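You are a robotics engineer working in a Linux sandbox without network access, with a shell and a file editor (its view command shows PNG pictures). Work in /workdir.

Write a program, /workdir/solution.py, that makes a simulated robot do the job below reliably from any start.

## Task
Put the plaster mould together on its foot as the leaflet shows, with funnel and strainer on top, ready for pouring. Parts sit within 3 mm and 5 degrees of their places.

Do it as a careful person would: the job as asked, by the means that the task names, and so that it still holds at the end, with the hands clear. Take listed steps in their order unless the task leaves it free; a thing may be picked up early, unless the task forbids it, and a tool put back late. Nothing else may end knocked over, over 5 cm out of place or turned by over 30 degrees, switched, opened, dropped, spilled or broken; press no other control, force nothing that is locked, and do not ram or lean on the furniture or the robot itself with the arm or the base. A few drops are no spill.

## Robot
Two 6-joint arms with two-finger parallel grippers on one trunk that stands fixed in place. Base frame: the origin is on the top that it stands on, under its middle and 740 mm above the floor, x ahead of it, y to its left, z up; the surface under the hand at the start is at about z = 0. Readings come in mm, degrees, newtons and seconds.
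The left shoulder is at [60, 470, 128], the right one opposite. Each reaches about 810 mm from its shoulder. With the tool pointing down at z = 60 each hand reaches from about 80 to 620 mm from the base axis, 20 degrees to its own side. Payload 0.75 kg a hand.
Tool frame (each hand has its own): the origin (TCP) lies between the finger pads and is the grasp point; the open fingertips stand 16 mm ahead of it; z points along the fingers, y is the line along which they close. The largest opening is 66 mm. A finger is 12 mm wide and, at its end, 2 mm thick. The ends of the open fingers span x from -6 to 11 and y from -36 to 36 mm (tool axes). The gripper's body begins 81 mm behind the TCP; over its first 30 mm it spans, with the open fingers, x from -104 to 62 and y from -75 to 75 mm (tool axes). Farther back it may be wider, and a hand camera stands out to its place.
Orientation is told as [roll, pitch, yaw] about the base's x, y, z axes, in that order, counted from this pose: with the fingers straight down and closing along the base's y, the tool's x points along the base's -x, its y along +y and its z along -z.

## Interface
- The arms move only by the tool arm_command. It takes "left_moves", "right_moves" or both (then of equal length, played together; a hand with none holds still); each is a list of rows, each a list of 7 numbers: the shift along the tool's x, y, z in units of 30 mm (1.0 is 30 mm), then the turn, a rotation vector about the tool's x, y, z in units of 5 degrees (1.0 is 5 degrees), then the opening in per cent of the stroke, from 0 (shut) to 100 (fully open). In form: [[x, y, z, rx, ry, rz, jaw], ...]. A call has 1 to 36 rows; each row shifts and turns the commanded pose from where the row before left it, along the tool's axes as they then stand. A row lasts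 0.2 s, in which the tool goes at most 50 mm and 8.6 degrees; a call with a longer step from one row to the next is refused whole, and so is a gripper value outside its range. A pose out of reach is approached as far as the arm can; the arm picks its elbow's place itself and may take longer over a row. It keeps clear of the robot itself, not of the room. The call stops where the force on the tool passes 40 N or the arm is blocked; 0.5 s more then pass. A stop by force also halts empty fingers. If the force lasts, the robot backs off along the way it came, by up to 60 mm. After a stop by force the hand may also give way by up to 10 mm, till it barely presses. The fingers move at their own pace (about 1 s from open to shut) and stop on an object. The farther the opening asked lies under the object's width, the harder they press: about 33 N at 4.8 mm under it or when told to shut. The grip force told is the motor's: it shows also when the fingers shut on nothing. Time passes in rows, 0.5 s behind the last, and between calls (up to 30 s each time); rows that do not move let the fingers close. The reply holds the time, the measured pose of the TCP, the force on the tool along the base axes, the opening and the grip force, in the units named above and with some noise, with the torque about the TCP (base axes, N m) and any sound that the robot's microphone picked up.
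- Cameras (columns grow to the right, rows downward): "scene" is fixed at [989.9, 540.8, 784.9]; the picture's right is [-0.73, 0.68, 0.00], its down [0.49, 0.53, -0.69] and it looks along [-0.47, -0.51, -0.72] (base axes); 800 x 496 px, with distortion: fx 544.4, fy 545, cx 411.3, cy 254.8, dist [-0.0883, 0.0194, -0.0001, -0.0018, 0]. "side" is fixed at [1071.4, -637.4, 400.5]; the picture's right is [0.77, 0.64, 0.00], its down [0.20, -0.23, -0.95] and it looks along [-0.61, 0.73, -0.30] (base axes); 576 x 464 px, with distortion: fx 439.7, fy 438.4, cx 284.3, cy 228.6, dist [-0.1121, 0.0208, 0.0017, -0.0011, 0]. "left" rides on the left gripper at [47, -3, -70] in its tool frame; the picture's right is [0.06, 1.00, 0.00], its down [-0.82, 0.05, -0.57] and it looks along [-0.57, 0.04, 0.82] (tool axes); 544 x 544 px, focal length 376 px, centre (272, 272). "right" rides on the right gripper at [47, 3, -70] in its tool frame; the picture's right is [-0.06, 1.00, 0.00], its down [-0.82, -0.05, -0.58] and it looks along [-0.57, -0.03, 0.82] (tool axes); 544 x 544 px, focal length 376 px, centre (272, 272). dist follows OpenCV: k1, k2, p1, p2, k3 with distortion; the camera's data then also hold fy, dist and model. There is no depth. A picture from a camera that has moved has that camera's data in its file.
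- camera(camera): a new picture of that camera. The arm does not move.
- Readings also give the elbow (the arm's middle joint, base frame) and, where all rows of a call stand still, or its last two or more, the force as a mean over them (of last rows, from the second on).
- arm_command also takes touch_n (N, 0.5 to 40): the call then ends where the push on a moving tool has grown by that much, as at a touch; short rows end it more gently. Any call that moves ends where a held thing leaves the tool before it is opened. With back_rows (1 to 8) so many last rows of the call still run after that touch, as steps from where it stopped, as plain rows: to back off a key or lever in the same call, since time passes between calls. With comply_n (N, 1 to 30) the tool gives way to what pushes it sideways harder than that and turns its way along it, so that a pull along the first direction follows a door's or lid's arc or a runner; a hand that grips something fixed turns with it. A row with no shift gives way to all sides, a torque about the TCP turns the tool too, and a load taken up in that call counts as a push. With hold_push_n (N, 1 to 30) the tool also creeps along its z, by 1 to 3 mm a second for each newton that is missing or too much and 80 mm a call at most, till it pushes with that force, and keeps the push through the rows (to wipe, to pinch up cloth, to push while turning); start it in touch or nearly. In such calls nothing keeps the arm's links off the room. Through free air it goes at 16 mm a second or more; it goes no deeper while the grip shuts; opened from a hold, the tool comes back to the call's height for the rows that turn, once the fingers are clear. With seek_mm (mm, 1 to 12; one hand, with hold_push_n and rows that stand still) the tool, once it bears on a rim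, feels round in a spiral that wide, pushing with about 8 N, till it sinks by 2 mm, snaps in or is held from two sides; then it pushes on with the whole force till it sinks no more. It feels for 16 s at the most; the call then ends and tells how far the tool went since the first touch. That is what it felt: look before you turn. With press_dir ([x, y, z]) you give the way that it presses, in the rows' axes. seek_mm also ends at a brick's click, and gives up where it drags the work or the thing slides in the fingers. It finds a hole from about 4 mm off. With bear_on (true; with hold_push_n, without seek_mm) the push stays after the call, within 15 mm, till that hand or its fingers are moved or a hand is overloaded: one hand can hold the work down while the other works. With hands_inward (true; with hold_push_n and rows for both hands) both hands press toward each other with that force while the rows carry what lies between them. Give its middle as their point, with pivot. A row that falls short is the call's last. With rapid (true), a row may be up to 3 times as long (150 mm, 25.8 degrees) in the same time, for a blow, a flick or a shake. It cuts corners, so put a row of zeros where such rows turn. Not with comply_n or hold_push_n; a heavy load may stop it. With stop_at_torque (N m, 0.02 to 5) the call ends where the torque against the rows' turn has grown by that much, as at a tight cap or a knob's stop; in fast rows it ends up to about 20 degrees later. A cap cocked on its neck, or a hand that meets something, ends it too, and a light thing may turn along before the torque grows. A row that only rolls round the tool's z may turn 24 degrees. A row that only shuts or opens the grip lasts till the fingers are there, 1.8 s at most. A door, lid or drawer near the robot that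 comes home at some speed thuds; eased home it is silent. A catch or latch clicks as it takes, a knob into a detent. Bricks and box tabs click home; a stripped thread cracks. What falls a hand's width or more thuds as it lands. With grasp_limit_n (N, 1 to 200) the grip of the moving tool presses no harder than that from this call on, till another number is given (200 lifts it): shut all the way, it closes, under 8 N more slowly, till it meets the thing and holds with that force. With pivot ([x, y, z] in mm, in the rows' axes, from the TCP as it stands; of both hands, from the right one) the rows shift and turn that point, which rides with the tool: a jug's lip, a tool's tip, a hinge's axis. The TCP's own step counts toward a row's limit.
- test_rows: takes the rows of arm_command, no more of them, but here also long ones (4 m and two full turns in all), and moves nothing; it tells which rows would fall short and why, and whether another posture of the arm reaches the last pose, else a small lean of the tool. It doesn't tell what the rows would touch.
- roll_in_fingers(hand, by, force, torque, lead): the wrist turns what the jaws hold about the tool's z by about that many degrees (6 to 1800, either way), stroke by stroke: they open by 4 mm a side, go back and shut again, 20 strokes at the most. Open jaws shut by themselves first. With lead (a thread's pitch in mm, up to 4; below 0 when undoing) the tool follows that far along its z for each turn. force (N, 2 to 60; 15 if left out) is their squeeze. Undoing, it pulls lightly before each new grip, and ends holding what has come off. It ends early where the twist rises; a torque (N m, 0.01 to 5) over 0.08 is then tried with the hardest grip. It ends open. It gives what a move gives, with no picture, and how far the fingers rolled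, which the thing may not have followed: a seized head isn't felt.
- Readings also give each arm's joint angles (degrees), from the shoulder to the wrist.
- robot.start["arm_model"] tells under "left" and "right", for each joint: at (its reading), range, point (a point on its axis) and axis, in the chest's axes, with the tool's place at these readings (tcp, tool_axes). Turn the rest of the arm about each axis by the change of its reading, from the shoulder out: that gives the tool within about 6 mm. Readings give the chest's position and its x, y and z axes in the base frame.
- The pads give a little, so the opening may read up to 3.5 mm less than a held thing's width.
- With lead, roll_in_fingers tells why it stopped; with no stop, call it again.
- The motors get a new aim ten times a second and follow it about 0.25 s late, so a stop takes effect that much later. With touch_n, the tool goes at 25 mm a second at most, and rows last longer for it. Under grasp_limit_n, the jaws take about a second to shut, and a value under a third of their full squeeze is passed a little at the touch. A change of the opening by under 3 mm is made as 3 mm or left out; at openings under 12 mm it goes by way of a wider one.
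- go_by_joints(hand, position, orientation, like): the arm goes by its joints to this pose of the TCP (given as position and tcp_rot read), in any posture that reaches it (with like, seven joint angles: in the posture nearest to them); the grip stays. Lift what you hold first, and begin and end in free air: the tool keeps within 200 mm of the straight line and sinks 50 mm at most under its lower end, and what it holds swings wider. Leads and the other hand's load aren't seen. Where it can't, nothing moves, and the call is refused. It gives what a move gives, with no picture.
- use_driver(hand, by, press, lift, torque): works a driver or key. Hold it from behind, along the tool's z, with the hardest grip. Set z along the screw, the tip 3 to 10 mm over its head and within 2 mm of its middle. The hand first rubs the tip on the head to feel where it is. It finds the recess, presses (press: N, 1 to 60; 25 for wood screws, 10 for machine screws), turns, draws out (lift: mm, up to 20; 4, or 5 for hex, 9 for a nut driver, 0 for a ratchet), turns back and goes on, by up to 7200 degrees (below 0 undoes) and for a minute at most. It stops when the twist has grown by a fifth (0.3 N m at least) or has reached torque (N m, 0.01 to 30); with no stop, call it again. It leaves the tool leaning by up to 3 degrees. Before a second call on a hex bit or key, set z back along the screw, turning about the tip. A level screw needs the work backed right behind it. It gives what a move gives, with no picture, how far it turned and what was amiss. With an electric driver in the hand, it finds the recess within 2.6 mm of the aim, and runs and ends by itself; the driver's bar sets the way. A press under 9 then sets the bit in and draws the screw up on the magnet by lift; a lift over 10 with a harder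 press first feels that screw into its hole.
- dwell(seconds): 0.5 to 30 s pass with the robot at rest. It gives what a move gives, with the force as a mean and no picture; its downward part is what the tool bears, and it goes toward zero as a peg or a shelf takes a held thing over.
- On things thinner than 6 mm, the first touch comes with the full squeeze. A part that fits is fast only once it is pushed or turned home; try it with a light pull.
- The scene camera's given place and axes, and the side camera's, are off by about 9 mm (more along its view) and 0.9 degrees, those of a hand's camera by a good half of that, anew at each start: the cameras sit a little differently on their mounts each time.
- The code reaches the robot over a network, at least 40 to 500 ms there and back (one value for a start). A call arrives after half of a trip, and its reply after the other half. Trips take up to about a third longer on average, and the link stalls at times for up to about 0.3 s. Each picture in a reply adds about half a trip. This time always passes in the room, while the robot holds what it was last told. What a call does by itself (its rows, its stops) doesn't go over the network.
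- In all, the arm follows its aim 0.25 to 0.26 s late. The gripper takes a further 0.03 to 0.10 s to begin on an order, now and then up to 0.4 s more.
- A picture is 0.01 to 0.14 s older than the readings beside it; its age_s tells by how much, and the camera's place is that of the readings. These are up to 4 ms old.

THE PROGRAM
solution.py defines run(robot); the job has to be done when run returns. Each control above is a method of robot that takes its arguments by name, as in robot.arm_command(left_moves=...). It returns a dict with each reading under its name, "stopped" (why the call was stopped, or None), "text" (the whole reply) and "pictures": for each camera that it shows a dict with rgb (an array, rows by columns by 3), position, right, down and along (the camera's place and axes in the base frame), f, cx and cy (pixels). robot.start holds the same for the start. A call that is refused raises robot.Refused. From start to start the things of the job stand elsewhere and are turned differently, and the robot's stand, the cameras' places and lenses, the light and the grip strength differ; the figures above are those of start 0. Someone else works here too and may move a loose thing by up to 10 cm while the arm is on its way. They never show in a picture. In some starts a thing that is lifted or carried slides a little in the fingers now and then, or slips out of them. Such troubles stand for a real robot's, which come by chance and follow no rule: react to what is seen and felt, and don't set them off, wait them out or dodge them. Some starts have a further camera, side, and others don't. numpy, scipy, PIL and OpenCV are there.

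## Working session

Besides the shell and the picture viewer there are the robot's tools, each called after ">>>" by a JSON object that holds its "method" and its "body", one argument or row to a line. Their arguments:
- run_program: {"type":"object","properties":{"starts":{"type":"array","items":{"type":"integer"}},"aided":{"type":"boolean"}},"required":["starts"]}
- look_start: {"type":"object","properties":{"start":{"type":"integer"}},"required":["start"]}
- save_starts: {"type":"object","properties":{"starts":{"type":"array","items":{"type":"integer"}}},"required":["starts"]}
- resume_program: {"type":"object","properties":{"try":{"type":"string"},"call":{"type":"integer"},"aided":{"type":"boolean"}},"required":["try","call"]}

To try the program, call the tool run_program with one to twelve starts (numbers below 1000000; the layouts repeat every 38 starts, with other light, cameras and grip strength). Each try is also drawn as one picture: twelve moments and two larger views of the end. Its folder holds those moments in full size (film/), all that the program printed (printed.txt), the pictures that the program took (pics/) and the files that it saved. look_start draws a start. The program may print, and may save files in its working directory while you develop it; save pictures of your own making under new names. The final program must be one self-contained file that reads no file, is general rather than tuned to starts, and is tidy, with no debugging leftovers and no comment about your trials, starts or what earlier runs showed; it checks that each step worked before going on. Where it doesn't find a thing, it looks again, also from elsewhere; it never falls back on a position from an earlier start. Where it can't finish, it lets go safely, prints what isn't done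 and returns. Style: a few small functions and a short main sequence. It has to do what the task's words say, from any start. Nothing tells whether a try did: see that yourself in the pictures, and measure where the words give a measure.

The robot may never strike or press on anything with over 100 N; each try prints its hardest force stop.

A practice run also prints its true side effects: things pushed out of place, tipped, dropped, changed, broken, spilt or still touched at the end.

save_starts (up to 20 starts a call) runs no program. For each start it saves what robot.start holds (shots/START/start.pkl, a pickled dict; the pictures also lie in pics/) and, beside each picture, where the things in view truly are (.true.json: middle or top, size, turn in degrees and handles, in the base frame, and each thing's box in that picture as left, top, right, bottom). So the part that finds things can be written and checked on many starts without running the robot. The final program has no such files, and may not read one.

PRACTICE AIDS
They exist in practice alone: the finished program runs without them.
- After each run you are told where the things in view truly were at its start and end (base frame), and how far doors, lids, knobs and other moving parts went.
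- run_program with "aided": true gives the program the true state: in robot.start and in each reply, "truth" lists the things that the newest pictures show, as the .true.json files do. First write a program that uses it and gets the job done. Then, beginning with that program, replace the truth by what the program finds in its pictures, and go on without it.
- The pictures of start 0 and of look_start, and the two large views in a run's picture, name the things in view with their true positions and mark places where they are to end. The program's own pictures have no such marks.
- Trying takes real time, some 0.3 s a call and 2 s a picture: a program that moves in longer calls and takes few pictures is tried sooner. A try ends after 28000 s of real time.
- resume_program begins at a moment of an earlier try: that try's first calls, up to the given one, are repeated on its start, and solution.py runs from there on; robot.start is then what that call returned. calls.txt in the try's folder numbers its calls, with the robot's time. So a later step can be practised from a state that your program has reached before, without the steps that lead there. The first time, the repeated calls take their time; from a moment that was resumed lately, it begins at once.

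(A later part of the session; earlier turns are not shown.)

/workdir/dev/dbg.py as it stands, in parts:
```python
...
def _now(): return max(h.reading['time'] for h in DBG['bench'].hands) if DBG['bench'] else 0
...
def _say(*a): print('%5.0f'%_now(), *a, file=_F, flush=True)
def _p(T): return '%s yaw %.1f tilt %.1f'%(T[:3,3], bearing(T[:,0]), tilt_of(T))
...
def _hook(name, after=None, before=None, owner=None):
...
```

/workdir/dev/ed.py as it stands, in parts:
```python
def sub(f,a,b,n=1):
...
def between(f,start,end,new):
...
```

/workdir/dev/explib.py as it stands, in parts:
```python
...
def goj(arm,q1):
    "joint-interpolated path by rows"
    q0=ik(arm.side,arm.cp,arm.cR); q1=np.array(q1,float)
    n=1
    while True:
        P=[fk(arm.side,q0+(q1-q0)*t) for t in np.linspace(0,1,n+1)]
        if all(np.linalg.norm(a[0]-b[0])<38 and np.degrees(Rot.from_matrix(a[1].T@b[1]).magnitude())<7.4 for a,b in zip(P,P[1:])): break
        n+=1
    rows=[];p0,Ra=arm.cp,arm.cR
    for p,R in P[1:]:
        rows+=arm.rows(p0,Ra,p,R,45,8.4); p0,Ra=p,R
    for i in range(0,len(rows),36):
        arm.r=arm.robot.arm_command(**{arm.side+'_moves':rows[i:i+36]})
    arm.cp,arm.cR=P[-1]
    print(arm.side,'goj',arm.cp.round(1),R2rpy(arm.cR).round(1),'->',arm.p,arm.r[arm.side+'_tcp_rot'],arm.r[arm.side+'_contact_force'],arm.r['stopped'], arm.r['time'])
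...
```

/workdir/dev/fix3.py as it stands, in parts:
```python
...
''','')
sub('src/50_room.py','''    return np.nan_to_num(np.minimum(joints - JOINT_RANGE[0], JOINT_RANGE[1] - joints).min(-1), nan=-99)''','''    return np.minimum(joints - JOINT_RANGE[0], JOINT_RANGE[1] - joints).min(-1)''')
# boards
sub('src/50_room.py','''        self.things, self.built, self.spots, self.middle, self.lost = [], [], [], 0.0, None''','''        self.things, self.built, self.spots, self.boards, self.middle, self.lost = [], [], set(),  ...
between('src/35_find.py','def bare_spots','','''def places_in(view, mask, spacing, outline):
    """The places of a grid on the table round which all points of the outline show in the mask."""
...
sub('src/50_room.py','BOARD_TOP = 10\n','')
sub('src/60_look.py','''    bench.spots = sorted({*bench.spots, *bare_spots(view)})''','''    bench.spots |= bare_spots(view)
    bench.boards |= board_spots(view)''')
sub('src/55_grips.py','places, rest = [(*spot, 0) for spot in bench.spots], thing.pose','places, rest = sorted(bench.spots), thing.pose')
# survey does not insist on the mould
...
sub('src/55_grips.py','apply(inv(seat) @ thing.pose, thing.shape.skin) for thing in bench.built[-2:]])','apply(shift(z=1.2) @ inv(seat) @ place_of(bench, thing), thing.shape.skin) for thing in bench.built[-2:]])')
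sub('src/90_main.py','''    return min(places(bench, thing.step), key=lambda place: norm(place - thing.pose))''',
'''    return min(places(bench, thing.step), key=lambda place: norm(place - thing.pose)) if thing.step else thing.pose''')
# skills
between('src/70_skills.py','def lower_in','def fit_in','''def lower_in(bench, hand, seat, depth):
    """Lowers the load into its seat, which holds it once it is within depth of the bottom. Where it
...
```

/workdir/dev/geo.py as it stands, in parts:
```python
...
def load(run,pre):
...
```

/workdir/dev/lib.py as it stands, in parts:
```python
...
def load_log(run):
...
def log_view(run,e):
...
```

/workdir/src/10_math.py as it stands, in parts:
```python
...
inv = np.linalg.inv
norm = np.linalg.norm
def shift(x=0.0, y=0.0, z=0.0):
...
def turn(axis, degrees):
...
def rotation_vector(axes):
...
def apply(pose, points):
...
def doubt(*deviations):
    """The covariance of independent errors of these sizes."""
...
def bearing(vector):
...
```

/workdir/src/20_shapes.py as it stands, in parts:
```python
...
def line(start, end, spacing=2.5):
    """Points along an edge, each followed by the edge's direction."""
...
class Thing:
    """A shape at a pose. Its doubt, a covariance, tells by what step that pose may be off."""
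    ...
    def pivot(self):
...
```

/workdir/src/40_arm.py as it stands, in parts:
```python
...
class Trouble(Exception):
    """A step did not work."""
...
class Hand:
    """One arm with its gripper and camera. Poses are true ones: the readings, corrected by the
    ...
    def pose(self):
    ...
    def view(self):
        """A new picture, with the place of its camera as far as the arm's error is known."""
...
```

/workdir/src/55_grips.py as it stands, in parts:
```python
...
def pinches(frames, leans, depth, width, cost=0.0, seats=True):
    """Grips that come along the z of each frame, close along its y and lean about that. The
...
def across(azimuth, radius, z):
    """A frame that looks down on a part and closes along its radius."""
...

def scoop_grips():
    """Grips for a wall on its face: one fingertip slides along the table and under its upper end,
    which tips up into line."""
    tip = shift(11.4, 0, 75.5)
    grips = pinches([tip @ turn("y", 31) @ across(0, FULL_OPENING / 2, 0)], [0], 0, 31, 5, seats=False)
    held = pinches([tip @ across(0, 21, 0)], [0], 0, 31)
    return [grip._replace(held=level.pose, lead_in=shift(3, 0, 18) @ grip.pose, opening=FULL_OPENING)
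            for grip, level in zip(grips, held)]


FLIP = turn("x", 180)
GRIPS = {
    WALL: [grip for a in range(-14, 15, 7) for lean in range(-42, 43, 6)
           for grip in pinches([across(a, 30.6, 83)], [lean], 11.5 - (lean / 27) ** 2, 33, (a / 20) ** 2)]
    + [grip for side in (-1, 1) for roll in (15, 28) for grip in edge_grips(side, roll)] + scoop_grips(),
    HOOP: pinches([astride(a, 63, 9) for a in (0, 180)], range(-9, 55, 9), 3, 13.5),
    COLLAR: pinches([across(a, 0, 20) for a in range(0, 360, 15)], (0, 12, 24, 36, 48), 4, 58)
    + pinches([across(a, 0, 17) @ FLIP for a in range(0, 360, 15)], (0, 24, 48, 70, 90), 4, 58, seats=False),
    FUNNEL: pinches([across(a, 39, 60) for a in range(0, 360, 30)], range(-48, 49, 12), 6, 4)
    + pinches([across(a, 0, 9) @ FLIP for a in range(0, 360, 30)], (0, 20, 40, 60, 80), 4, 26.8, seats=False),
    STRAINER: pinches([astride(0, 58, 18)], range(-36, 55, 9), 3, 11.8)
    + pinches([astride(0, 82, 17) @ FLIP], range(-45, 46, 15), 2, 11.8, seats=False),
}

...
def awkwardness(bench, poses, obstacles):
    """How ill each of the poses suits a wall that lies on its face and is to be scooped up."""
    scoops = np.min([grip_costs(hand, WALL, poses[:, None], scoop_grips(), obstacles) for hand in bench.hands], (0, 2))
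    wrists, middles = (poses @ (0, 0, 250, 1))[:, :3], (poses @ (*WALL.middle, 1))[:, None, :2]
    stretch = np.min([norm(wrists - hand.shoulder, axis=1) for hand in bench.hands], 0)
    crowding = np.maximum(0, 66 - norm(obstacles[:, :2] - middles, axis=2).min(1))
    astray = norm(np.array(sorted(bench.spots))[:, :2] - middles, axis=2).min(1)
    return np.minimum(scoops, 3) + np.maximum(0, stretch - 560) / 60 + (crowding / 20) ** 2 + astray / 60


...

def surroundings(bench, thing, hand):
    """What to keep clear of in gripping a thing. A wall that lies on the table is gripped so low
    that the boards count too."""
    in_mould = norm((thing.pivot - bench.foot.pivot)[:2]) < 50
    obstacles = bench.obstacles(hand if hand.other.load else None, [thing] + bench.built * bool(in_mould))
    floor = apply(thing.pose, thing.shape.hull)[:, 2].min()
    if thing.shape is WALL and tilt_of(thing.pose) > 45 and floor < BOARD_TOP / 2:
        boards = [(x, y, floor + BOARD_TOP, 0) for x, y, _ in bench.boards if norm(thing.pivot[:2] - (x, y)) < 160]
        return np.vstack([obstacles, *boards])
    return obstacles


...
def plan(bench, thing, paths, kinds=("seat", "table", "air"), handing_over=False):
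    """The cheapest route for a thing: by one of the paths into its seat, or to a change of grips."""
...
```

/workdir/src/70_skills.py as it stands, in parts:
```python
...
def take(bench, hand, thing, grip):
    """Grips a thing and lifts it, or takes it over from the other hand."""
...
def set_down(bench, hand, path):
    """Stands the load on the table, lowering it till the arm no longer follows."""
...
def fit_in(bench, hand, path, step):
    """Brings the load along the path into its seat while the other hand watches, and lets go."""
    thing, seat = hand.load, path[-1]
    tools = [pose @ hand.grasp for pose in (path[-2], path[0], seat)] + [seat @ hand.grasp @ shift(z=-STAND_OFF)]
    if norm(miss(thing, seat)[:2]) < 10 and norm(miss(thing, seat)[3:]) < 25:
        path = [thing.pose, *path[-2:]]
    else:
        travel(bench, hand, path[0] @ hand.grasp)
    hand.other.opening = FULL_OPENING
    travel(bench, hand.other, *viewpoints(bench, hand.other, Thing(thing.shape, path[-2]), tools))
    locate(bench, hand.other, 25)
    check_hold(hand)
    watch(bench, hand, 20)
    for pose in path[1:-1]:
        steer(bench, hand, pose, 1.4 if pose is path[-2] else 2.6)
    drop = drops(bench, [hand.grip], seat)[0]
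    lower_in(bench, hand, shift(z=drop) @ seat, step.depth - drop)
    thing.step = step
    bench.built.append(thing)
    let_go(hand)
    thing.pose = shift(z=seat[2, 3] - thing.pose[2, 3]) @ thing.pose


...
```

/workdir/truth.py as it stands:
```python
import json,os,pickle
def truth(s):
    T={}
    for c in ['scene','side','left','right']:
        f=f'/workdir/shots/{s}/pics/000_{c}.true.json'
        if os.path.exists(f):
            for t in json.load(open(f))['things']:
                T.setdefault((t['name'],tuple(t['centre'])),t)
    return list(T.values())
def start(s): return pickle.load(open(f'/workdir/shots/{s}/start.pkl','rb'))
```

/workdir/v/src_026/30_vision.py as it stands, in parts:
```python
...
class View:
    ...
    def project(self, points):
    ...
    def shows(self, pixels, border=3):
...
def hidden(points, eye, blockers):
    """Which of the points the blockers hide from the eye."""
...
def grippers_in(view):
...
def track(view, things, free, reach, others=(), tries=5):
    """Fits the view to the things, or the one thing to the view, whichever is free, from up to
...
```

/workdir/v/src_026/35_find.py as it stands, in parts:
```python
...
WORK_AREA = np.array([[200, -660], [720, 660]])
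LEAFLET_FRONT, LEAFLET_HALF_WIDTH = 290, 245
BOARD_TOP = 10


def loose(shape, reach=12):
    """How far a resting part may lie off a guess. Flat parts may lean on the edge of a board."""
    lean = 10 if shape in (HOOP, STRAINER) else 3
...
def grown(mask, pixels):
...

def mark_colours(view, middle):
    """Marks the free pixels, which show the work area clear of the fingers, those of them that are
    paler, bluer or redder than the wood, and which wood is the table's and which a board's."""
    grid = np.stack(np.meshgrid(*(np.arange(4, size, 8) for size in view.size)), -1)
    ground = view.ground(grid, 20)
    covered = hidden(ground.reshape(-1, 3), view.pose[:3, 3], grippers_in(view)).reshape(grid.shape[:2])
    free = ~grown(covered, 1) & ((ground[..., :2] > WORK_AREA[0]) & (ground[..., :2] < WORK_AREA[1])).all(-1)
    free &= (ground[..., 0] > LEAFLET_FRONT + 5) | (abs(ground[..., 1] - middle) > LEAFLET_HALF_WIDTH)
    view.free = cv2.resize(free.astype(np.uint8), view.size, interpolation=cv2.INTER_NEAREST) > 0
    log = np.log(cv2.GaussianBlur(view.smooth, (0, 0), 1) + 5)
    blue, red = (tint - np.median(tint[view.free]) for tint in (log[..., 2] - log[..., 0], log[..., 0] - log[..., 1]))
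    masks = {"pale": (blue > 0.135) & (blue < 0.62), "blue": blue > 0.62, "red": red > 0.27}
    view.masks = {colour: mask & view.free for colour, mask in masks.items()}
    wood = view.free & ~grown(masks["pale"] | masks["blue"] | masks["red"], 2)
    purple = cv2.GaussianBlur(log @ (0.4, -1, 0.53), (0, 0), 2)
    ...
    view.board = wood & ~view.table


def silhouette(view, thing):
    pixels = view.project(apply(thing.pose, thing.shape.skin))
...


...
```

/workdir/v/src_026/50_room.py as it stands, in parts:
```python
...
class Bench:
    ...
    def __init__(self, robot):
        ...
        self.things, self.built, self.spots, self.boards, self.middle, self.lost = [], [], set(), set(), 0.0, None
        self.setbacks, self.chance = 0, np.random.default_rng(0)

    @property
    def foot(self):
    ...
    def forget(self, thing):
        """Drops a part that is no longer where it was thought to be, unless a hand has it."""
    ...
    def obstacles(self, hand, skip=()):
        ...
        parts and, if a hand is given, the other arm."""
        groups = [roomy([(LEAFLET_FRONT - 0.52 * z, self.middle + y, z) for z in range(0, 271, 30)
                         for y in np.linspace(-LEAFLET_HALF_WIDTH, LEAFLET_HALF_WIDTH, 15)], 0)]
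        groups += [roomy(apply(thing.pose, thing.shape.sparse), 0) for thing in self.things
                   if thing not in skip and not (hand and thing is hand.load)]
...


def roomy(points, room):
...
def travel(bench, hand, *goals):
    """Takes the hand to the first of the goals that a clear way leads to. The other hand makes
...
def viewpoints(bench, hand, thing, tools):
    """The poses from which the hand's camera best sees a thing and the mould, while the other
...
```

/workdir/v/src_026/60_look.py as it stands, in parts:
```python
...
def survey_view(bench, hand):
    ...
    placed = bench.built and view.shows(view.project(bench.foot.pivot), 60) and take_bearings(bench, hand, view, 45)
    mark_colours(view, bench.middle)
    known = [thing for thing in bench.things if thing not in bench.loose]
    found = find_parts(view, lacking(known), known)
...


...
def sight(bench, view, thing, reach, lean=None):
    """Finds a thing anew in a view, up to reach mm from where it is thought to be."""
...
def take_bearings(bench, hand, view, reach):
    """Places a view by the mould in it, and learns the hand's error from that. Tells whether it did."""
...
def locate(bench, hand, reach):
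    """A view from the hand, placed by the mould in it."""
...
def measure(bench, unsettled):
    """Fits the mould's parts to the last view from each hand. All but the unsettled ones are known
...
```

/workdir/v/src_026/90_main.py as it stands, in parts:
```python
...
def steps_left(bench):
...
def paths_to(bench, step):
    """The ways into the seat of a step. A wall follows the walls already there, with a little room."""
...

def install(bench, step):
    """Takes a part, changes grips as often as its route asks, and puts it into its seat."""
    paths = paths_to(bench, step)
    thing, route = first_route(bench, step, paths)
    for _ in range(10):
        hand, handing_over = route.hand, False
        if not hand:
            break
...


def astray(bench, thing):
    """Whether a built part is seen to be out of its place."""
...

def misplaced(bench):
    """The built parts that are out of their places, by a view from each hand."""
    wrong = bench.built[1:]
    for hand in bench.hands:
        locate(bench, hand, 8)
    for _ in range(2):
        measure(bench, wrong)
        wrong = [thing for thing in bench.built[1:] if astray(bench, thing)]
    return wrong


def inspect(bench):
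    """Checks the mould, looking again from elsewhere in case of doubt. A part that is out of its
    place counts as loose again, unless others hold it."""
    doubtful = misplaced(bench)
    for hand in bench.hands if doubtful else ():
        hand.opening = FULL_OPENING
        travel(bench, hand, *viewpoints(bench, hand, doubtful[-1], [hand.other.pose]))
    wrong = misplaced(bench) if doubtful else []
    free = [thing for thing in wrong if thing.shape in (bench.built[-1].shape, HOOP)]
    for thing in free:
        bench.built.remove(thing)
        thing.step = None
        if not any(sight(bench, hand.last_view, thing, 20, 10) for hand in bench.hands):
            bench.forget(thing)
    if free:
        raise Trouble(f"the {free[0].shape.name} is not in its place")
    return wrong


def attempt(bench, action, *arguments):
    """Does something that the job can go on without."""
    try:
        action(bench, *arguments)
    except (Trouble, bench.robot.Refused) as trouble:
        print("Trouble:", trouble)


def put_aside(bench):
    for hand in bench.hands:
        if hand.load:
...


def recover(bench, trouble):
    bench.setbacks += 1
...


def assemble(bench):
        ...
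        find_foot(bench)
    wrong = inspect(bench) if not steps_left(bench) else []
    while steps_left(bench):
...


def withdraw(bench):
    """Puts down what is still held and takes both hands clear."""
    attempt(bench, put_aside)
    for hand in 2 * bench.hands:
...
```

```bash
cd /workdir && cat > dev/t43.py <<'E'
import glob,pickle,sys,re,numpy as np
for d in sorted(sum((glob.glob(f'/workdir/runs/{p}_start*') for p in sys.argv[1:]),[])):
    try: L=open(d+'/dbg.txt').read().split('\n'); G=pickle.load(open(d+'/log.pkl','rb')); M=pickle.load(open(d+'/moves.pkl','rb'))
    except Exception: continue
    t0=None
    for i,l in enumerate(L):
        if ' jaw ' in l and ' 0 -> ' in l: t0=float(l.split()[0])
        if 'PLAN' in l: plan=l.split()[2:4]
        if 'TROUBLE' in l and ('left the tool' in l or 'not in the fingers' in l):
            call=int(l.split()[-1]); key={'wall':'mould wall','hoop':'mould hoop','collar':'pouring collar','funnel':'slip funnel','strainer':'slip strainer'}[plan[0]]
            nx=[e for e in G if e['call']>call and any(t['name']==key for t in e['truth'])]
            res=[(np.round(t['centre']).tolist(),t['tilt']) for t in (nx[0]['truth'] if nx else []) if t['name']==key and (key!='mould wall' or t['tilt']>3)]
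            n=len([m for m in M if m['call']<=call and m['call']>call-12 and m['load']])
            print(d.split('/')[-1].ljust(13),plan,'dt %.0f'%(float(l.split()[0])-t0),l.split('TROUBLE')[1][:30],'moves',n,res)
E
python dev/t43.py '01[5-9]' '02?'
```

```text
016_start10   ['wall', 'seat'] dt 2  stopped in row 5 (right hand) moves 2 []
016_start10   ['wall', 'seat'] dt 9  stopped in row 8 (right hand) moves 1 [([406.0, -109.0, 21.0], 90)]
016_start10   ['wall', 'table'] dt 3  stopped in row 5 (right hand) moves 0 [([383.0, -106.0, 21.0], 90)]
016_start10   ['wall', 'table'] dt 0  the wall is not in the finger moves 0 [([365.0, -104.0, 21.0], 90)]
016_start10   ['wall', 'seat'] dt 9  stopped in row 5 (right hand) moves 1 [([445.0, -113.0, 23.0], 90)]
016_start16   ['wall', 'table'] dt 3  stopped in row 5 (right hand) moves 0 [([563.0, -464.0, 21.0], 90)]
016_start31   ['strainer', 'seat'] dt 16  stopped in row 17 (left hand) moves 1 [([465.0, 376.0, 21.0], 0)]
018_start10   ['funnel', 'aside'] dt 2  stopped in row 4 (right hand) moves 0 [([460.0, 225.0, 42.0], 180)]
019_start16   ['hoop', 'seat'] dt 6  stopped in row 2 (left hand): moves 1 [([587.0, 248.0, 19.0], 0)]
019_start16   ['strainer', 'seat'] dt 3  stopped in row 5 (left hand): moves 0 [([382.0, 375.0, 21.0], 0)]
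019_start19   ['wall', 'air'] dt 0  the wall is not in the finger moves 0 [([582.0, -494.0, 20.0], 89)]
019_start19   ['wall', 'air'] dt 0  the wall is not in the finger moves 0 [([590.0, -515.0, 20.0], 89)]
019_start19   ['wall', 'air'] dt 0  the wall is not in the finger moves 0 [([597.0, -534.0, 20.0], 89)]
019_start19   ['wall', 'air'] dt 0  the wall is not in the finger moves 0 [([601.0, -549.0, 20.0], 89)]
019_start19   ['wall', 'air'] dt 0  the wall is not in the finger moves 0 [([602.0, -568.0, 20.0], 89)]
019_start19   ['wall', 'air'] dt 0  the wall is not in the finger moves 0 [([602.0, -586.0, 20.0], 89)]
019_start19   ['wall', 'air'] dt 0  the wall is not in the finger moves 0 [([602.0, -619.0, 17.0], 93)]
019_start19   ['wall', 'air'] dt 0  the wall is not in the finger moves 0 [([250.0, -777.0, -719.0], 90)]
019_start2    ['wall', 'table'] dt 2  stopped in row 5 (right hand) moves 0 []
019_start34   ['wall', 'table'] dt 3  stopped in row 10 (right hand moves 0 [([531.0, -449.0, 20.0], 89)]
019_start34   ['wall', 'seat'] dt 3  stopped in row 1 (left hand): moves 1 []
020_start6    ['wall', 'table'] dt 4  stopped in row 5 (right hand) moves 1 [([447.0, -119.0, 23.0], 90)]
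020_start7    ['wall', 'seat'] dt 7  stopped in row 23 (right hand moves 1 []
020_start7    ['wall', 'seat'] dt 4  stopped in row 6 (right hand) moves 1 [([483.0, -111.0, 24.0], 90)]
020_start7    ['wall', 'table'] dt 4  stopped in row 5 (right hand) moves 1 []
020_start7    ['wall', 'table'] dt 4  stopped in row 1 (right hand) moves 1 []
020_start7    ['wall', 'table'] dt 4  stopped in row 1 (right hand) moves 1 []
020_start7    ['wall', 'table'] dt 2  stopped in row 5 (right hand) moves 1 []
020_start7    ['wall', 'table'] dt 3  stopped in row 5 (right hand) moves 0 []
020_start7    ['wall', 'table'] dt 2  stopped in row 5 (right hand) moves 0 []
020_start7    ['wall', 'table'] dt 3  the wall is not in the finger moves 1 []
021_start6    ['wall', 'table'] dt 2  stopped in row 5 (right hand) moves 0 []
022_start8    ['wall', 'seat'] dt 4  stopped in row 6 (right hand) moves 1 [([313.0, -326.0, 23.0], 90)]
022_start8    ['strainer', 'seat'] dt 2  stopped in row 5 (left hand): moves 0 [([380.0, 380.0, 21.0], 0)]
024_start30   ['strainer', 'seat'] dt 2  stopped in row 5 (left hand): moves 0 [([373.0, 429.0, 21.0], 0)]
026_start103  ['wall', 'table'] dt 14  stopped in row 7 (right hand) moves 1 [([518.0, -489.0, 21.0], 90)]
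026_start105  ['hoop', 'seat'] dt 3  stopped in row 5 (left hand): moves 0 [([587.0, 247.0, 19.0], 0)]
026_start106  ['strainer', 'seat'] dt 2  stopped in row 5 (left hand): moves 0 [([367.0, 430.0, 21.0], 0)]
026_start107  ['wall', 'table'] dt 3  stopped in row 8 (right hand) moves 0 [([567.0, -482.0, 20.0], 89)]
026_start111  ['strainer', 'seat'] dt 0  the strainer is not in the fi moves 0 [([301.0, 454.0, 13.0], 12)]
027_start115  ['wall', 'seat'] dt 2  stopped in row 5 (left hand): moves 0 []
027_start115  ['wall', 'seat'] dt 13  stopped in row 7 (left hand): moves 1 [([309.0, -59.0, 20.0], 89)]
027_start132  ['wall', 'table'] dt 12  stopped in row 6 (right hand) moves 1 []
027_start132  ['wall', 'table'] dt 4  stopped in row 1 (right hand) moves 1 []
027_start132  ['wall', 'table'] dt 2  stopped in row 5 (right hand) moves 0 []
```

```bash
cd /workdir/dev && python - <<'E'
from lib import *
R=[]
for s in range(38):
    T=truth(s); l=[t for t in T if 'leaflet' in t['name']]; f=[t for t in T if t['name']=='mould foot'][0]
    if l: R.append([*l[0]['centre'],l[0]['centre'][1]-f['centre'][1],l[0]['yaw'],l[0]['tilt'],*l[0]['size']])
R=np.array(R); print(len(R)); print(R.min(0)); print(R.max(0)); print(l[0])
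print([t for t in T if 'board' in t['name']])
E
cd ..; python mont.py v/m.png 2 0.7 start0/pics/000_side.png start0/pics/000_scene.png
```

```text
38
[160. -56. 133.   0.  87.   0. 420. 193. 265.]
[190. 112. 133.  29.  93.   0. 420. 193. 265.]
{'name': 'mould leaflet', 'centre': [169.0, -54.0, 133.0], 'size': [420.0, 193.0, 265.0], 'yaw': 90.0, 'tilt': 0, 'foot_top_z': [0.0, 265.0], 'box': [168, 47, 355, 276]}
[{'name': 'mould wall board', 'centre': [495.0, -350.0, 5.0], 'size': [240.0, 320.0, 10.0], 'yaw': 90.0, 'tilt': 0, 'foot_top_z': [0.0, 10.0], 'box': [223, 275, 417, 443]}, {'name': 'mould fittings board', 'centre': [495.0, 230.0, 5.0], 'size': [240.0, 320.0, 10.0], 'yaw': 90.0, 'tilt': 0, 'foot_top_z': [0.0, 10.0], 'box': [370, 108, 529, 224]}]
```

View /workdir/v/m.png

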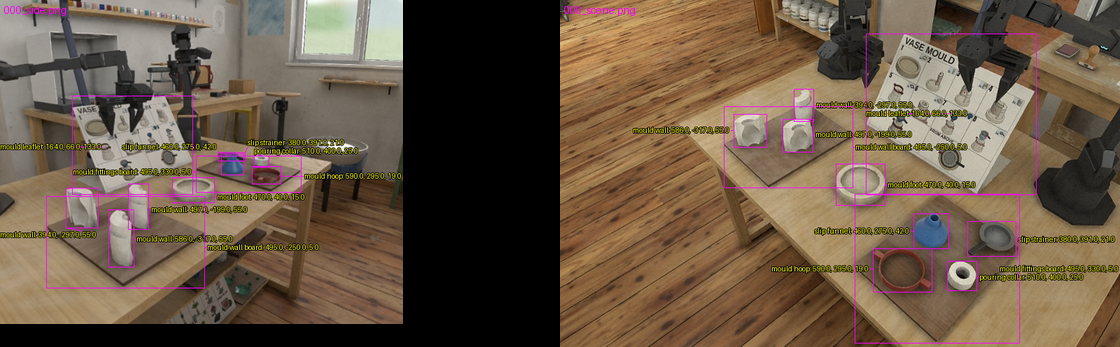

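```bash
cd /workdir && python - <<'E'
import sys; sys.path.insert(0,'dev')
from ed import *
f='src/35_find.py'
sub(f,"""LEAFLET_FRONT, LEAFLET_HALF_WIDTH = 290, 245
BOARD_TOP = 10
""","""BOARD_TOP = 10
LEAFLET_HALF_WIDTH, LEAFLET_HEIGHT, LEAFLET_LEAN = 210, 265, 0.51
LEAFLET_GUESSES = np.array([shift(x, y) @ turn("z", yaw) for x in range(220, 321, 4) for y in range(-180, 181, 6)
                            for yaw in (-3, 0, 3)])
""")
between(f,"def mark_colours(","def silhouette(",'''def on_card(y, z):
    """Points of the leaflet, which leans back from its lower edge, in its own frame."""
    return np.stack(np.broadcast_arrays(-LEAFLET_LEAN * np.asarray(z), y, z), -1).reshape(-1, 3)


def leaflet_votes(view):
    """For each guess at the leaflet's pose, how well its outline parts pale card from wood."""
    signs, votes = np.pad(view.masks["pale"] * 1.0 - view.wood, 1), 0
    for side in (-1, 1):
        edge, half = on_card(np.linspace(-200, 200, 30), 0), LEAFLET_HALF_WIDTH - 6 * side
        outline = np.vstack([edge - (6 * side, 0, 0), on_card([[-half], [half]], np.linspace(15, 120, 12))])
        points = outline @ LEAFLET_GUESSES[:, :3, :3].transpose(0, 2, 1) + LEAFLET_GUESSES[:, None, :3, 3]
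        columns, rows = np.clip(view.project(points) + 1.5, 0, view.size + 1).astype(int).T
        votes += side * signs[rows, columns].sum(0)
    return votes


def enlarged(view, coarse):
    return cv2.resize(coarse.astype(np.uint8), view.size, interpolation=cv2.INTER_NEAREST) > 0


def mark_colours(view):
    """Marks the pixels that are clear of the fingers, those of them that are paler, bluer or redder
    than the wood, and the wood."""
    view.grid = np.stack(np.meshgrid(*(np.arange(4, size, 8) for size in view.size)), -1)
    ground = view.ground(view.grid, 20)
    covered = grown(hidden(ground.reshape(-1, 3), view.pivot, grippers_in(view)).reshape(ground.shape[:2]), 1)
    view.free = enlarged(view, ~covered)
    view.in_area = enlarged(view, ((ground[..., :2] > WORK_AREA[0]) & (ground[..., :2] < WORK_AREA[1])).all(-1))
    log = np.log(cv2.GaussianBlur(view.smooth, (0, 0), 1) + 5)
    sample = view.free & view.in_area & enlarged(view, ground[..., 0] > 300)
    blue, red = (tint - np.median(tint[sample]) for tint in (log[..., 2] - log[..., 0], log[..., 0] - log[..., 1]))
    masks = {"pale": (blue > 0.135) & (blue < 0.62), "blue": blue > 0.62, "red": red > 0.27}
    view.masks = {colour: mask & view.free for colour, mask in masks.items()}
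    view.wood = view.free & ~grown(masks["pale"] | masks["blue"] | masks["red"], 2)
    view.purple = cv2.GaussianBlur(log @ (0.4, -1, 0.53), (0, 0), 2)


def mark_work_area(view, leaflet):
    """Narrows the marks to the work area beside the leaflet, and tells the table's wood from a board's."""
    eye, rays = apply(inv(leaflet), view.pivot), view.rays(view.grid) @ leaflet[:3, :3]
    normal = np.array([1, 0, LEAFLET_LEAN])
    hits = eye - rays * (eye @ normal / np.minimum(rays @ normal, -1e-3))[..., None]
    view.free &= view.in_area & enlarged(view, (abs(hits[..., 1]) > LEAFLET_HALF_WIDTH + 14) | (hits[..., 2] < -8))
    view.masks = {colour: mask & view.free for colour, mask in view.masks.items()}
    wood = view.wood & view.free
    view.table = wood & (view.purple < np.percentile(view.purple[wood], 25) + 0.045)
    view.board = wood & ~view.table


''')
f='src/50_room.py'
sub(f,"        self.setbacks, self.chance = 0, np.random.default_rng(0)\n","""        self.setbacks, self.chance, self.checked = 0, np.random.default_rng(0), True
        self.votes = -0.01 * norm(LEAFLET_GUESSES[:, :2, 3] - (290, 0), axis=1)

    @property
    def leaflet(self):
        return LEAFLET_GUESSES[self.votes.argmax()]
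""")
between(f,"        groups = [roomy([(LEAFLET_FRONT","        groups += [roomy(apply(thing","""        card = on_card(np.linspace(-1, 1, 15)[:, None] * LEAFLET_HALF_WIDTH, np.linspace(0, LEAFLET_HEIGHT, 10))
        groups = [roomy(apply(self.leaflet, card), 8)]
""")
f='src/60_look.py'
sub(f,"    mark_colours(view, bench.middle)\n","    mark_colours(view)\n    bench.votes = 0.9 * bench.votes + leaflet_votes(view) * (1 if placed else 0.3)\n    mark_work_area(view, bench.leaflet)\n")
E
cat > dev/t44.py <<'E'
from lib import *
for d in sorted(sum((glob.glob(f'/workdir/runs/{p}_start*') for p in sys.argv[1:]),[])):
    run=d.split('/')[-1]
    try: L=load_log(run)
    except Exception: continue
    ns=sorted(int(x.split('/d')[-1][:3]) for x in glob.glob(d+'/d*_survey.jpg'))[:5]
    votes=-0.01 * norm(LEAFLET_GUESSES[:, :2, 3] - (290, 0), axis=1); out=[]
    l=[t for e in L for t in e['truth'] if 'leaflet' in t['name']][0]
    f=[t for e in L for t in e['truth'] if 'foot' in t['name']][0]
    off=np.array([t[1] for t in L[-1]['things'] if t[0]=='foot'][0])[:2,3]-f['centre'][:2]
    P=shift(*(l['centre'][:2]+off))@turn('z',l['yaw']-90)@shift(96.5)
    for n in ns:
        v=log_view(run,L[n-1]); t0=time.time(); mark_colours(v); votes=0.9*votes+leaflet_votes(v)*(0.3 if n==1 else 1); G=LEAFLET_GUESSES[votes.argmax()]; mark_work_area(v,G)
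        out.append('(%3.0f %4.0f %2.0f)'%(*(G-P)[:2,3],bearing(G[:,0])-bearing(P[:,0])))
    print(run.ljust(13),*out,'%.2fs'%(time.time()-t0))
E
cd dev; python t44.py 025 026 027
```

```text
025_start32   ( 16  -21  2) ( -8   -9  2) (-12    9 -1) ( -8   -9  2) 0.08s
025_start33   (  9    9 -1) (-11   21 -1) (-11   15 -1) (-11   21 -1) (-11   21 -1) 0.06s
025_start35   ( -8  -15  0) (-16    3  3) (-16    9  3) (-12   -9  3) (-12   -9  3) 0.06s
025_start36   ( 24  -18  3) ( -4  -30  0) ( -4   -0  0) ( -4  -30  0) ( -4  -30  0) 0.06s
025_start37   (-11   22  0) (  5  -20  0) (  5   10  0) (  1  -14  0) 0.05s
025_start80   (  2  -15 -1) (-22   -3 -1) (-26    9 -4) (-26    9 -4) (-26    9 -4) 0.05s
026_start101  (-29    3  1) ( 23   15  1) ( 23   15  1) ( 19   15  1) ( 19   15  1) 0.06s
026_start102  ( 25  -33 -2) (-11   33  1) ( -7   21 -2) ( -7   21 -2) 0.05s
026_start103  (-10    1  1) (-14    7  1) (-14   13 -2) (-14   13 -2) (-14   13 -2) 0.05s
026_start104  ( 21    9  0) ( 21   -3  0) ( 21   15  0) ( 13   -3 -3) ( 21   15  0) 0.05s
026_start105  (-15    6 -3) (  9    6 -3) ( 13   12  0) (  9    6 -3) (  9    6 -3) 0.05s
026_start106  ( -9   -1  0) ( 19  -13  0) ( 19   11  0) ( 15  -19 -3) ( 15  -19 -3) 0.07s
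026_start107  (  5   11  3) (  1  -19  0) (  1    5  0) (  1  -19  0) ( -3  -13  0) 0.06s
026_start108  ( 13  -16 -1) ( -3  -10  2) (-11    2 -1) ( -3  -16  2) 0.06s
026_start109  (  8    9 -1) (-12   21 -1) (-16   15 -4) (-16   15 -4) (-16   15 -4) 0.06s
026_start110  (  2    4  0) ( 18   10  0) ( 14   16  0) ( 14   16  0) ( 14   16  0) 0.06s
026_start111  (  3  -22  0) ( -9  -28  0) ( -5  -22  3) ( -5  -22  3) ( -5  -22  3) 0.05s
026_start112  ( 25  -17  3) ( -3  -29  0) ( -3  -29  0) ( -3  -29  0) 0.07s
027_start102  ( 25  -34 -2) (-11   32  1) ( -7   20 -2) ( -7   20 -2) 0.06s
027_start103  (-10    1  1) (-14   13  1) (-14   13  1) (-14   13  1) 0.06s
027_start115  ( 27   -8  2) ( 15   -8 -1) ( 15   -8 -1) ( 11  -14 -4) ( 11   -8 -4) 0.07s
027_start130  ( 12  -13  0) (  8   23  0) (  8   23  0) (  4   23  0) (  4   23  0) 0.06s
027_start132  ( -2    4 -3) (  2   10  0) (  2   10  0) (  2   10  0) (  2   10  0) 0.07s
027_start133  ( 22    6 -2) (  2  -12  1) (  2   -6  1) (  2   -6  1) (  2   -6  1) 0.06s
```

```bash
cd /workdir/dev && python - <<'E'
s=open('t44.py').read()
s=s.replace("v=log_view(run,L[n-1]); t0","v=log_view(run,L[n-1]); F=Thing(FOOT,[t[1] for t in L[-1]['things'] if t[0]=='foot'][0]); v.shows(v.project(F.pivot),60) and track(v,[F],v,45); t0")
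open('t44.py','w').write(s)
E
python t44.py 025 026 027
```

```text
025_start32   (  0   -9  2) (  0   -3  2) (  0    3  2) (  0   -3  2) 0.06s
025_start33   (  1    3 -1) (  1   15 -1) ( -3   15 -1) (  1   15 -1) (  1   15 -1) 0.06s
025_start35   ( -4   -3  3) (  4    3  0) ( -0    9  0) ( -0    9  0) ( -0    9  0) 0.06s
025_start36   (  4  -12  3) ( -0   -6  3) (  4   -6  3) ( -4   -6  0) ( -4   -6  0) 0.05s
025_start37   (  1    4  0) ( -3   -2  0) ( -3   -2  0) ( -3   -2  0) 0.06s
025_start80   (  2   -9 -1) (  2    9 -1) ( -2    9 -1) ( -2    9 -1) ( -2    9 -1) 0.07s
026_start101  ( -1  -33 -2) ( -1   -3 -2) ( -1    3 -2) ( -1    3 -2) ( -1    3 -2) 0.06s
026_start102  (  1   -9  1) (  5    9 -2) ( -3   15 -2) (  1   15 -2) 0.06s
026_start103  ( -2    1  1) (  2    7 -2) (  2   13 -2) (  2   13 -2) (  2   13 -2) 0.06s
026_start104  (  1   -3  0) (  1    3  0) ( -3    9  0) ( -3    9  0) ( -3    9  0) 0.07s
026_start105  (  1   -0 -3) ( -3   -0 -3) (  1   12  0) (  1    6  0) (  1    6  0) 0.05s
026_start106  (  3   -7  0) (  3   -7  0) ( -1   -1  0) ( -1   -7  0) ( -1   -7  0) 0.06s
026_start107  ( -3   -1  3) (  1   -1  0) ( -3    5  0) (  1   -1  0) (  1   -7  0) 0.05s
026_start108  (  1    8  2) ( -3    2  2) (  1    2  2) ( -3    2  2) 0.05s
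026_start109  (  0    3 -1) (  0   15 -1) (  0   15 -1) (  0   15 -1) (  0   15 -1) 0.05s
026_start110  ( -2   -2  0) (  2    4  0) (  2    4  0) (  2    4  0) (  2    4  0) 0.05s
026_start111  ( -1  -10  3) ( -1   26  0) (  3  -10  0) (  3    2  0) (  3  -16  0) 0.05s
026_start112  (  1  -11  3) (  1   -5  3) ( -3   -5  0) ( -3  -11  0) 0.05s
027_start102  (  1  -10  1) (  1    8 -2) ( -3   14 -2) (  1   14 -2) 0.06s
027_start103  ( -2    1  1) (  2    7 -2) (  2   13  1) ( -2   13 -2) 0.06s
027_start115  (  3   -8  2) (  3   10  2) (  3   10  2) ( -1   10  2) (  3    4  2) 0.08s
027_start130  (  4   -1  0) (  4   11  0) ( -0   17  0) ( -0   17  0) ( -0   17  0) 0.06s
027_start132  (  2    4 -3) ( -2   -2  0) ( -2    4  0) (  2   -2  0) (  2   -2  0) 0.08s
027_start133  ( -2    6  1) ( -2   -6  1) ( -2   -6  1) ( -2   -6  1) ( -2   -6  1) 0.07s
```

```bash
cd /workdir && python - <<'E'
import sys; sys.path.insert(0,'dev')
from ed import *
f='src/60_look.py'
sub(f,"    bench.votes = 0.9 * bench.votes + leaflet_votes(view) * (1 if placed else 0.3)\n","    if placed:\n        bench.votes = 0.9 * bench.votes + leaflet_votes(view)\n")
sub('src/35_find.py',"LEAFLET_HALF_WIDTH + 14","LEAFLET_HALF_WIDTH + 24")
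sub('src/50_room.py',"np.linspace(-1, 1, 15)[:, None] * LEAFLET_HALF_WIDTH,","np.linspace(-1, 1, 15)[:, None] * (LEAFLET_HALF_WIDTH + 15),")
sub('src/50_room.py',"card), 8)]","card), 5)]")
f='src/55_grips.py'
between(f,"def scoop_grips(","FLIP = turn(",'''def scoop_grips(end, width, cost):
    """Grips for a wall on its face: one fingertip slides along the table and under one of its ends,
    which tips up into line."""
    tip = shift(11.4, 0, 45) @ end @ shift(z=30.5)
    grips = pinches([tip @ turn("y", 31) @ across(0, FULL_OPENING / 2, 0)], [0], 0, width, cost, seats=False)
    held = pinches([tip @ across(0, width / 2 + 5.5, 0)], [0], 0, width)
    return [grip._replace(held=level.pose, lead_in=shift(*apply(end, (3, 0, 18))) @ grip.pose, opening=FULL_OPENING)
            for grip, level in zip(grips, held)]


''')
sub(f,"GRIPS = {\n","SCOOPS = scoop_grips(np.eye(4), 31, 5) + scoop_grips(FLIP, 33, 6)\nGRIPS = {\n")
sub(f," + scoop_grips(),"," + SCOOPS,")
sub(f,"poses[:, None], scoop_grips(), obstacles)","poses[:, None], SCOOPS, obstacles)")
f='src/70_skills.py'
sub(f,"    bench.built.append(thing)\n","    bench.built.append(thing)\n    bench.checked = False\n")
f='src/90_main.py'
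between(f,"def misplaced(","def attempt(",'''def misplaced(bench):
    """The built parts that are out of their places, by the last view from each hand."""
    wrong = bench.built[1:]
    for _ in range(2):
        measure(bench, wrong)
        wrong = [thing for thing in bench.built[1:] if astray(bench, thing)]
    return wrong


def loosen(bench, wrong):
    """Counts the wrong parts as loose again, with all that is stacked on them. Walls stay as they
    are once the hoop holds them."""
    hooped = any(thing.shape is HOOP for thing in bench.built)
    lowest = min([thing.step.height for thing in wrong if thing.shape not in (WALL, HOOP)], default=np.inf)
    free = [thing for thing in bench.built[1:]
            if thing.step.height > lowest or thing in wrong and not (hooped and thing.shape is WALL)]
    for thing in free:
        bench.built.remove(thing)
        thing.step = None
        if not any(sight(bench, hand.last_view, thing, 20, 10) for hand in bench.hands):
            bench.forget(thing)
    return free


def inspect(bench):
    """Checks the mould, looking again from elsewhere in case of doubt. Gives the parts that are out
    of their places and cannot be got at."""
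    wrong = []
    if not all(take_bearings(bench, hand, hand.view(), 8) for hand in bench.hands) or misplaced(bench):
        for hand in bench.hands:
            hand.opening = FULL_OPENING
            travel(bench, hand, *viewpoints(bench, hand, bench.built[-1], [hand.other.pose]))
            locate(bench, hand, 25)
        wrong = misplaced(bench)
    bench.checked = True
    for thing in loosen(bench, wrong):
        raise Trouble(f"the {thing.shape.name} is not in its place")
    return wrong


''')
between(f,"def put_aside(","def recover(",'''def empty_hands(bench):
    for hand in bench.hands:
        if hand.load:
            put_aside(bench, hand.load)


''')
sub(f,"def install(bench, step):",'''def put_aside(bench, thing):
    """Stands a part on the table, from a hand or from the mould."""
    paths = paths_to(bench, next(step for step in steps_left(bench) if step.shape is thing.shape))
    while (route := plan(bench, thing, paths, ("table", "aside"))).hand:
        if route.hand.load is thing:
            return set_down(bench, route.hand, route.path)
        take(bench, route.hand, thing, route.grip)
    raise Trouble(f"the {thing.shape.name} cannot be put aside")


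def install(bench, step):''')
sub(f,'''    paths = paths_to(bench, step)
    thing, route = first_route''','''    paths = paths_to(bench, step)
    for thing in sorted(bench.loose, key=lambda thing: -thing.pivot[2]):
        if thing.shape is not step.shape and on_mould(bench, thing):
            put_aside(bench, thing)
    thing, route = first_route''')
sub(f,"        put_aside(bench)\n","        empty_hands(bench)\n")
sub(f,"attempt(bench, put_aside)","attempt(bench, empty_hands)")
between(f,"    wrong = inspect(bench) if not steps_left","def withdraw(",'''    while True:
        if bench.checked:
            install(bench, steps_left(bench)[0])
        wrong, bench.setbacks = inspect(bench), 0
        if not steps_left(bench):
            return wrong


''')
f='src/55_grips.py'
sub(f,"def surroundings(",'''def on_mould(bench, thing):
    return norm((thing.pivot - bench.foot.pivot)[:2]) < 50


def surroundings(''')
sub(f,"    in_mould = norm((thing.pivot - bench.foot.pivot)[:2]) < 50\n","")
sub(f,"bench.built * bool(in_mould)","bench.built * bool(on_mould(bench, thing))")
E
python --version
cat > dev/drop.py <<'E'


# ================= fault injection
INJ=dict(at=None,todo=None)
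def _arm(r,b,h,thing,grip):
    if INJ['todo'] is None:
        INJ['rng']=np.random.default_rng(int(abs(sum(b.robot.start['left_position'])*100+b.robot.start['pictures']['left']['rgb'].sum())))
        INJ['todo']=list(INJ['rng'].choice(INJ_SHAPES,INJ_COUNT,replace=False)); _say('INJECT plan',INJ['todo'])
    INJ['at']=None
    if thing.shape.name in INJ['todo'] and INJ['rng'].random()<{'wall':0.6,'funnel':0.7}.get(thing.shape.name,1): INJ['at']=_now()+INJ['rng'].uniform(*INJ_TIME)
_hook('take',_arm)
_send=Hand.send
def _faulty(self,aims):
    if self.load and INJ['at'] is not None and not self.other.load and self.opening==0:
        k=max(1,int((INJ['at']-_now())/0.2))
        if k<len(aims) and k<34:
            INJ['at']=None; INJ['todo'].remove(self.load.shape.name); aims=aims[:k+2]
            steps=inv(np.array([self.aim,*aims[:-1]]))@aims
            rows=[[*(s[:3,3]/30).tolist(),*(rotation_vector(s)/5).tolist(),0.0 if i<k-1 else min(100.0,100*(self.width+14)/66)] for i,s in enumerate(steps)]
            self.reading=self.robot.arm_command(**{self.side+'_moves':rows}); self.aim=self.read_pose
            self.load.pose=self.pose@inv(self.grasp); _say('INJECT drop',self.load.shape.name,_p(self.load.pose))
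            raise Trouble('injected: the held thing left the tool')
    return _send(self,aims)
Hand.send=_faulty
INJ_SHAPES,INJ_COUNT,INJ_TIME=['wall','hoop','collar','funnel','strainer'],2,(2,16)
E
./mk.sh dev/drop.py; cd dev; python t9.py 0 1 19 | cut -c1-300
```

```text
Python 3.13.15
0 40.0: wal table r 2.6 [351. -68.   0.] 1s | wal table r 2.5 [409. -52.   0.] 1s | wal table r 3.3 [351. -68.   0.] 1s | hoo seat l 0.1  0s | col seat l 0.6  0s | fun air l 3.4 [400. 210. 160.] 5s | str seat l 0.8  0s | 
1 90.0: wal table r 1.9 [330.  20.   0.] 1s | wal table r 1.9 [381.  -1.   0.] 1s | wal table r 2.7 [330. -20.   0.] 1s | hoo seat l 0.0  0s | col seat l 0.2  0s | fun air l 4.5 [470.  90. 230.] 6s | str seat l 0.4  0s | 
19 -13.0: wal seat r 1.9  0s | wal seat r 1.5  0s | wal table r 3.7 [ 370. -120.    0.] 1s | hoo table l 4.4 [580. 100.  -0.] 0s | col seat l 1.4  0s | fun air l 2.9 [470. 157. 160.] 3s | str seat l 1.4  0s | 
```

```bash
cd /workdir && python - <<'E'
import sys; sys.path.insert(0,'dev')
from ed import *
f='src/55_grips.py'
sub(f,"range(-9, 55, 9), 3, 13.5),\n","range(-9, 55, 9), 3, 13.5)\n    + pinches([across(a, 49.2, 18) for a in (45, 90, 135, 225, 270, 315)], (-20, 0, 20), 9, 2.4, 2, seats=False),\n")
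sub(f,"range(-36, 55, 9), 3, 11.8)\n","range(-36, 55, 9), 3, 11.8)\n    + pinches([across(a, 37.7, 14) for a in range(60, 301, 60)], (-20, 0, 20), 7, 11, 2, seats=False)\n")
E
./mk.sh dev/drop.py; (cd dev; python t9.py 19 | cut -c1-300)
```

```text
19 -13.0: wal seat r 1.9  0s | wal seat r 1.5  0s | wal table r 3.7 [ 370. -120.    0.] 2s | hoo table l 4.4 [580. 100.  -0.] 0s | col seat l 1.4  0s | fun air l 2.9 [470. 157. 160.] 4s | str seat l 1.4  0s | 
```

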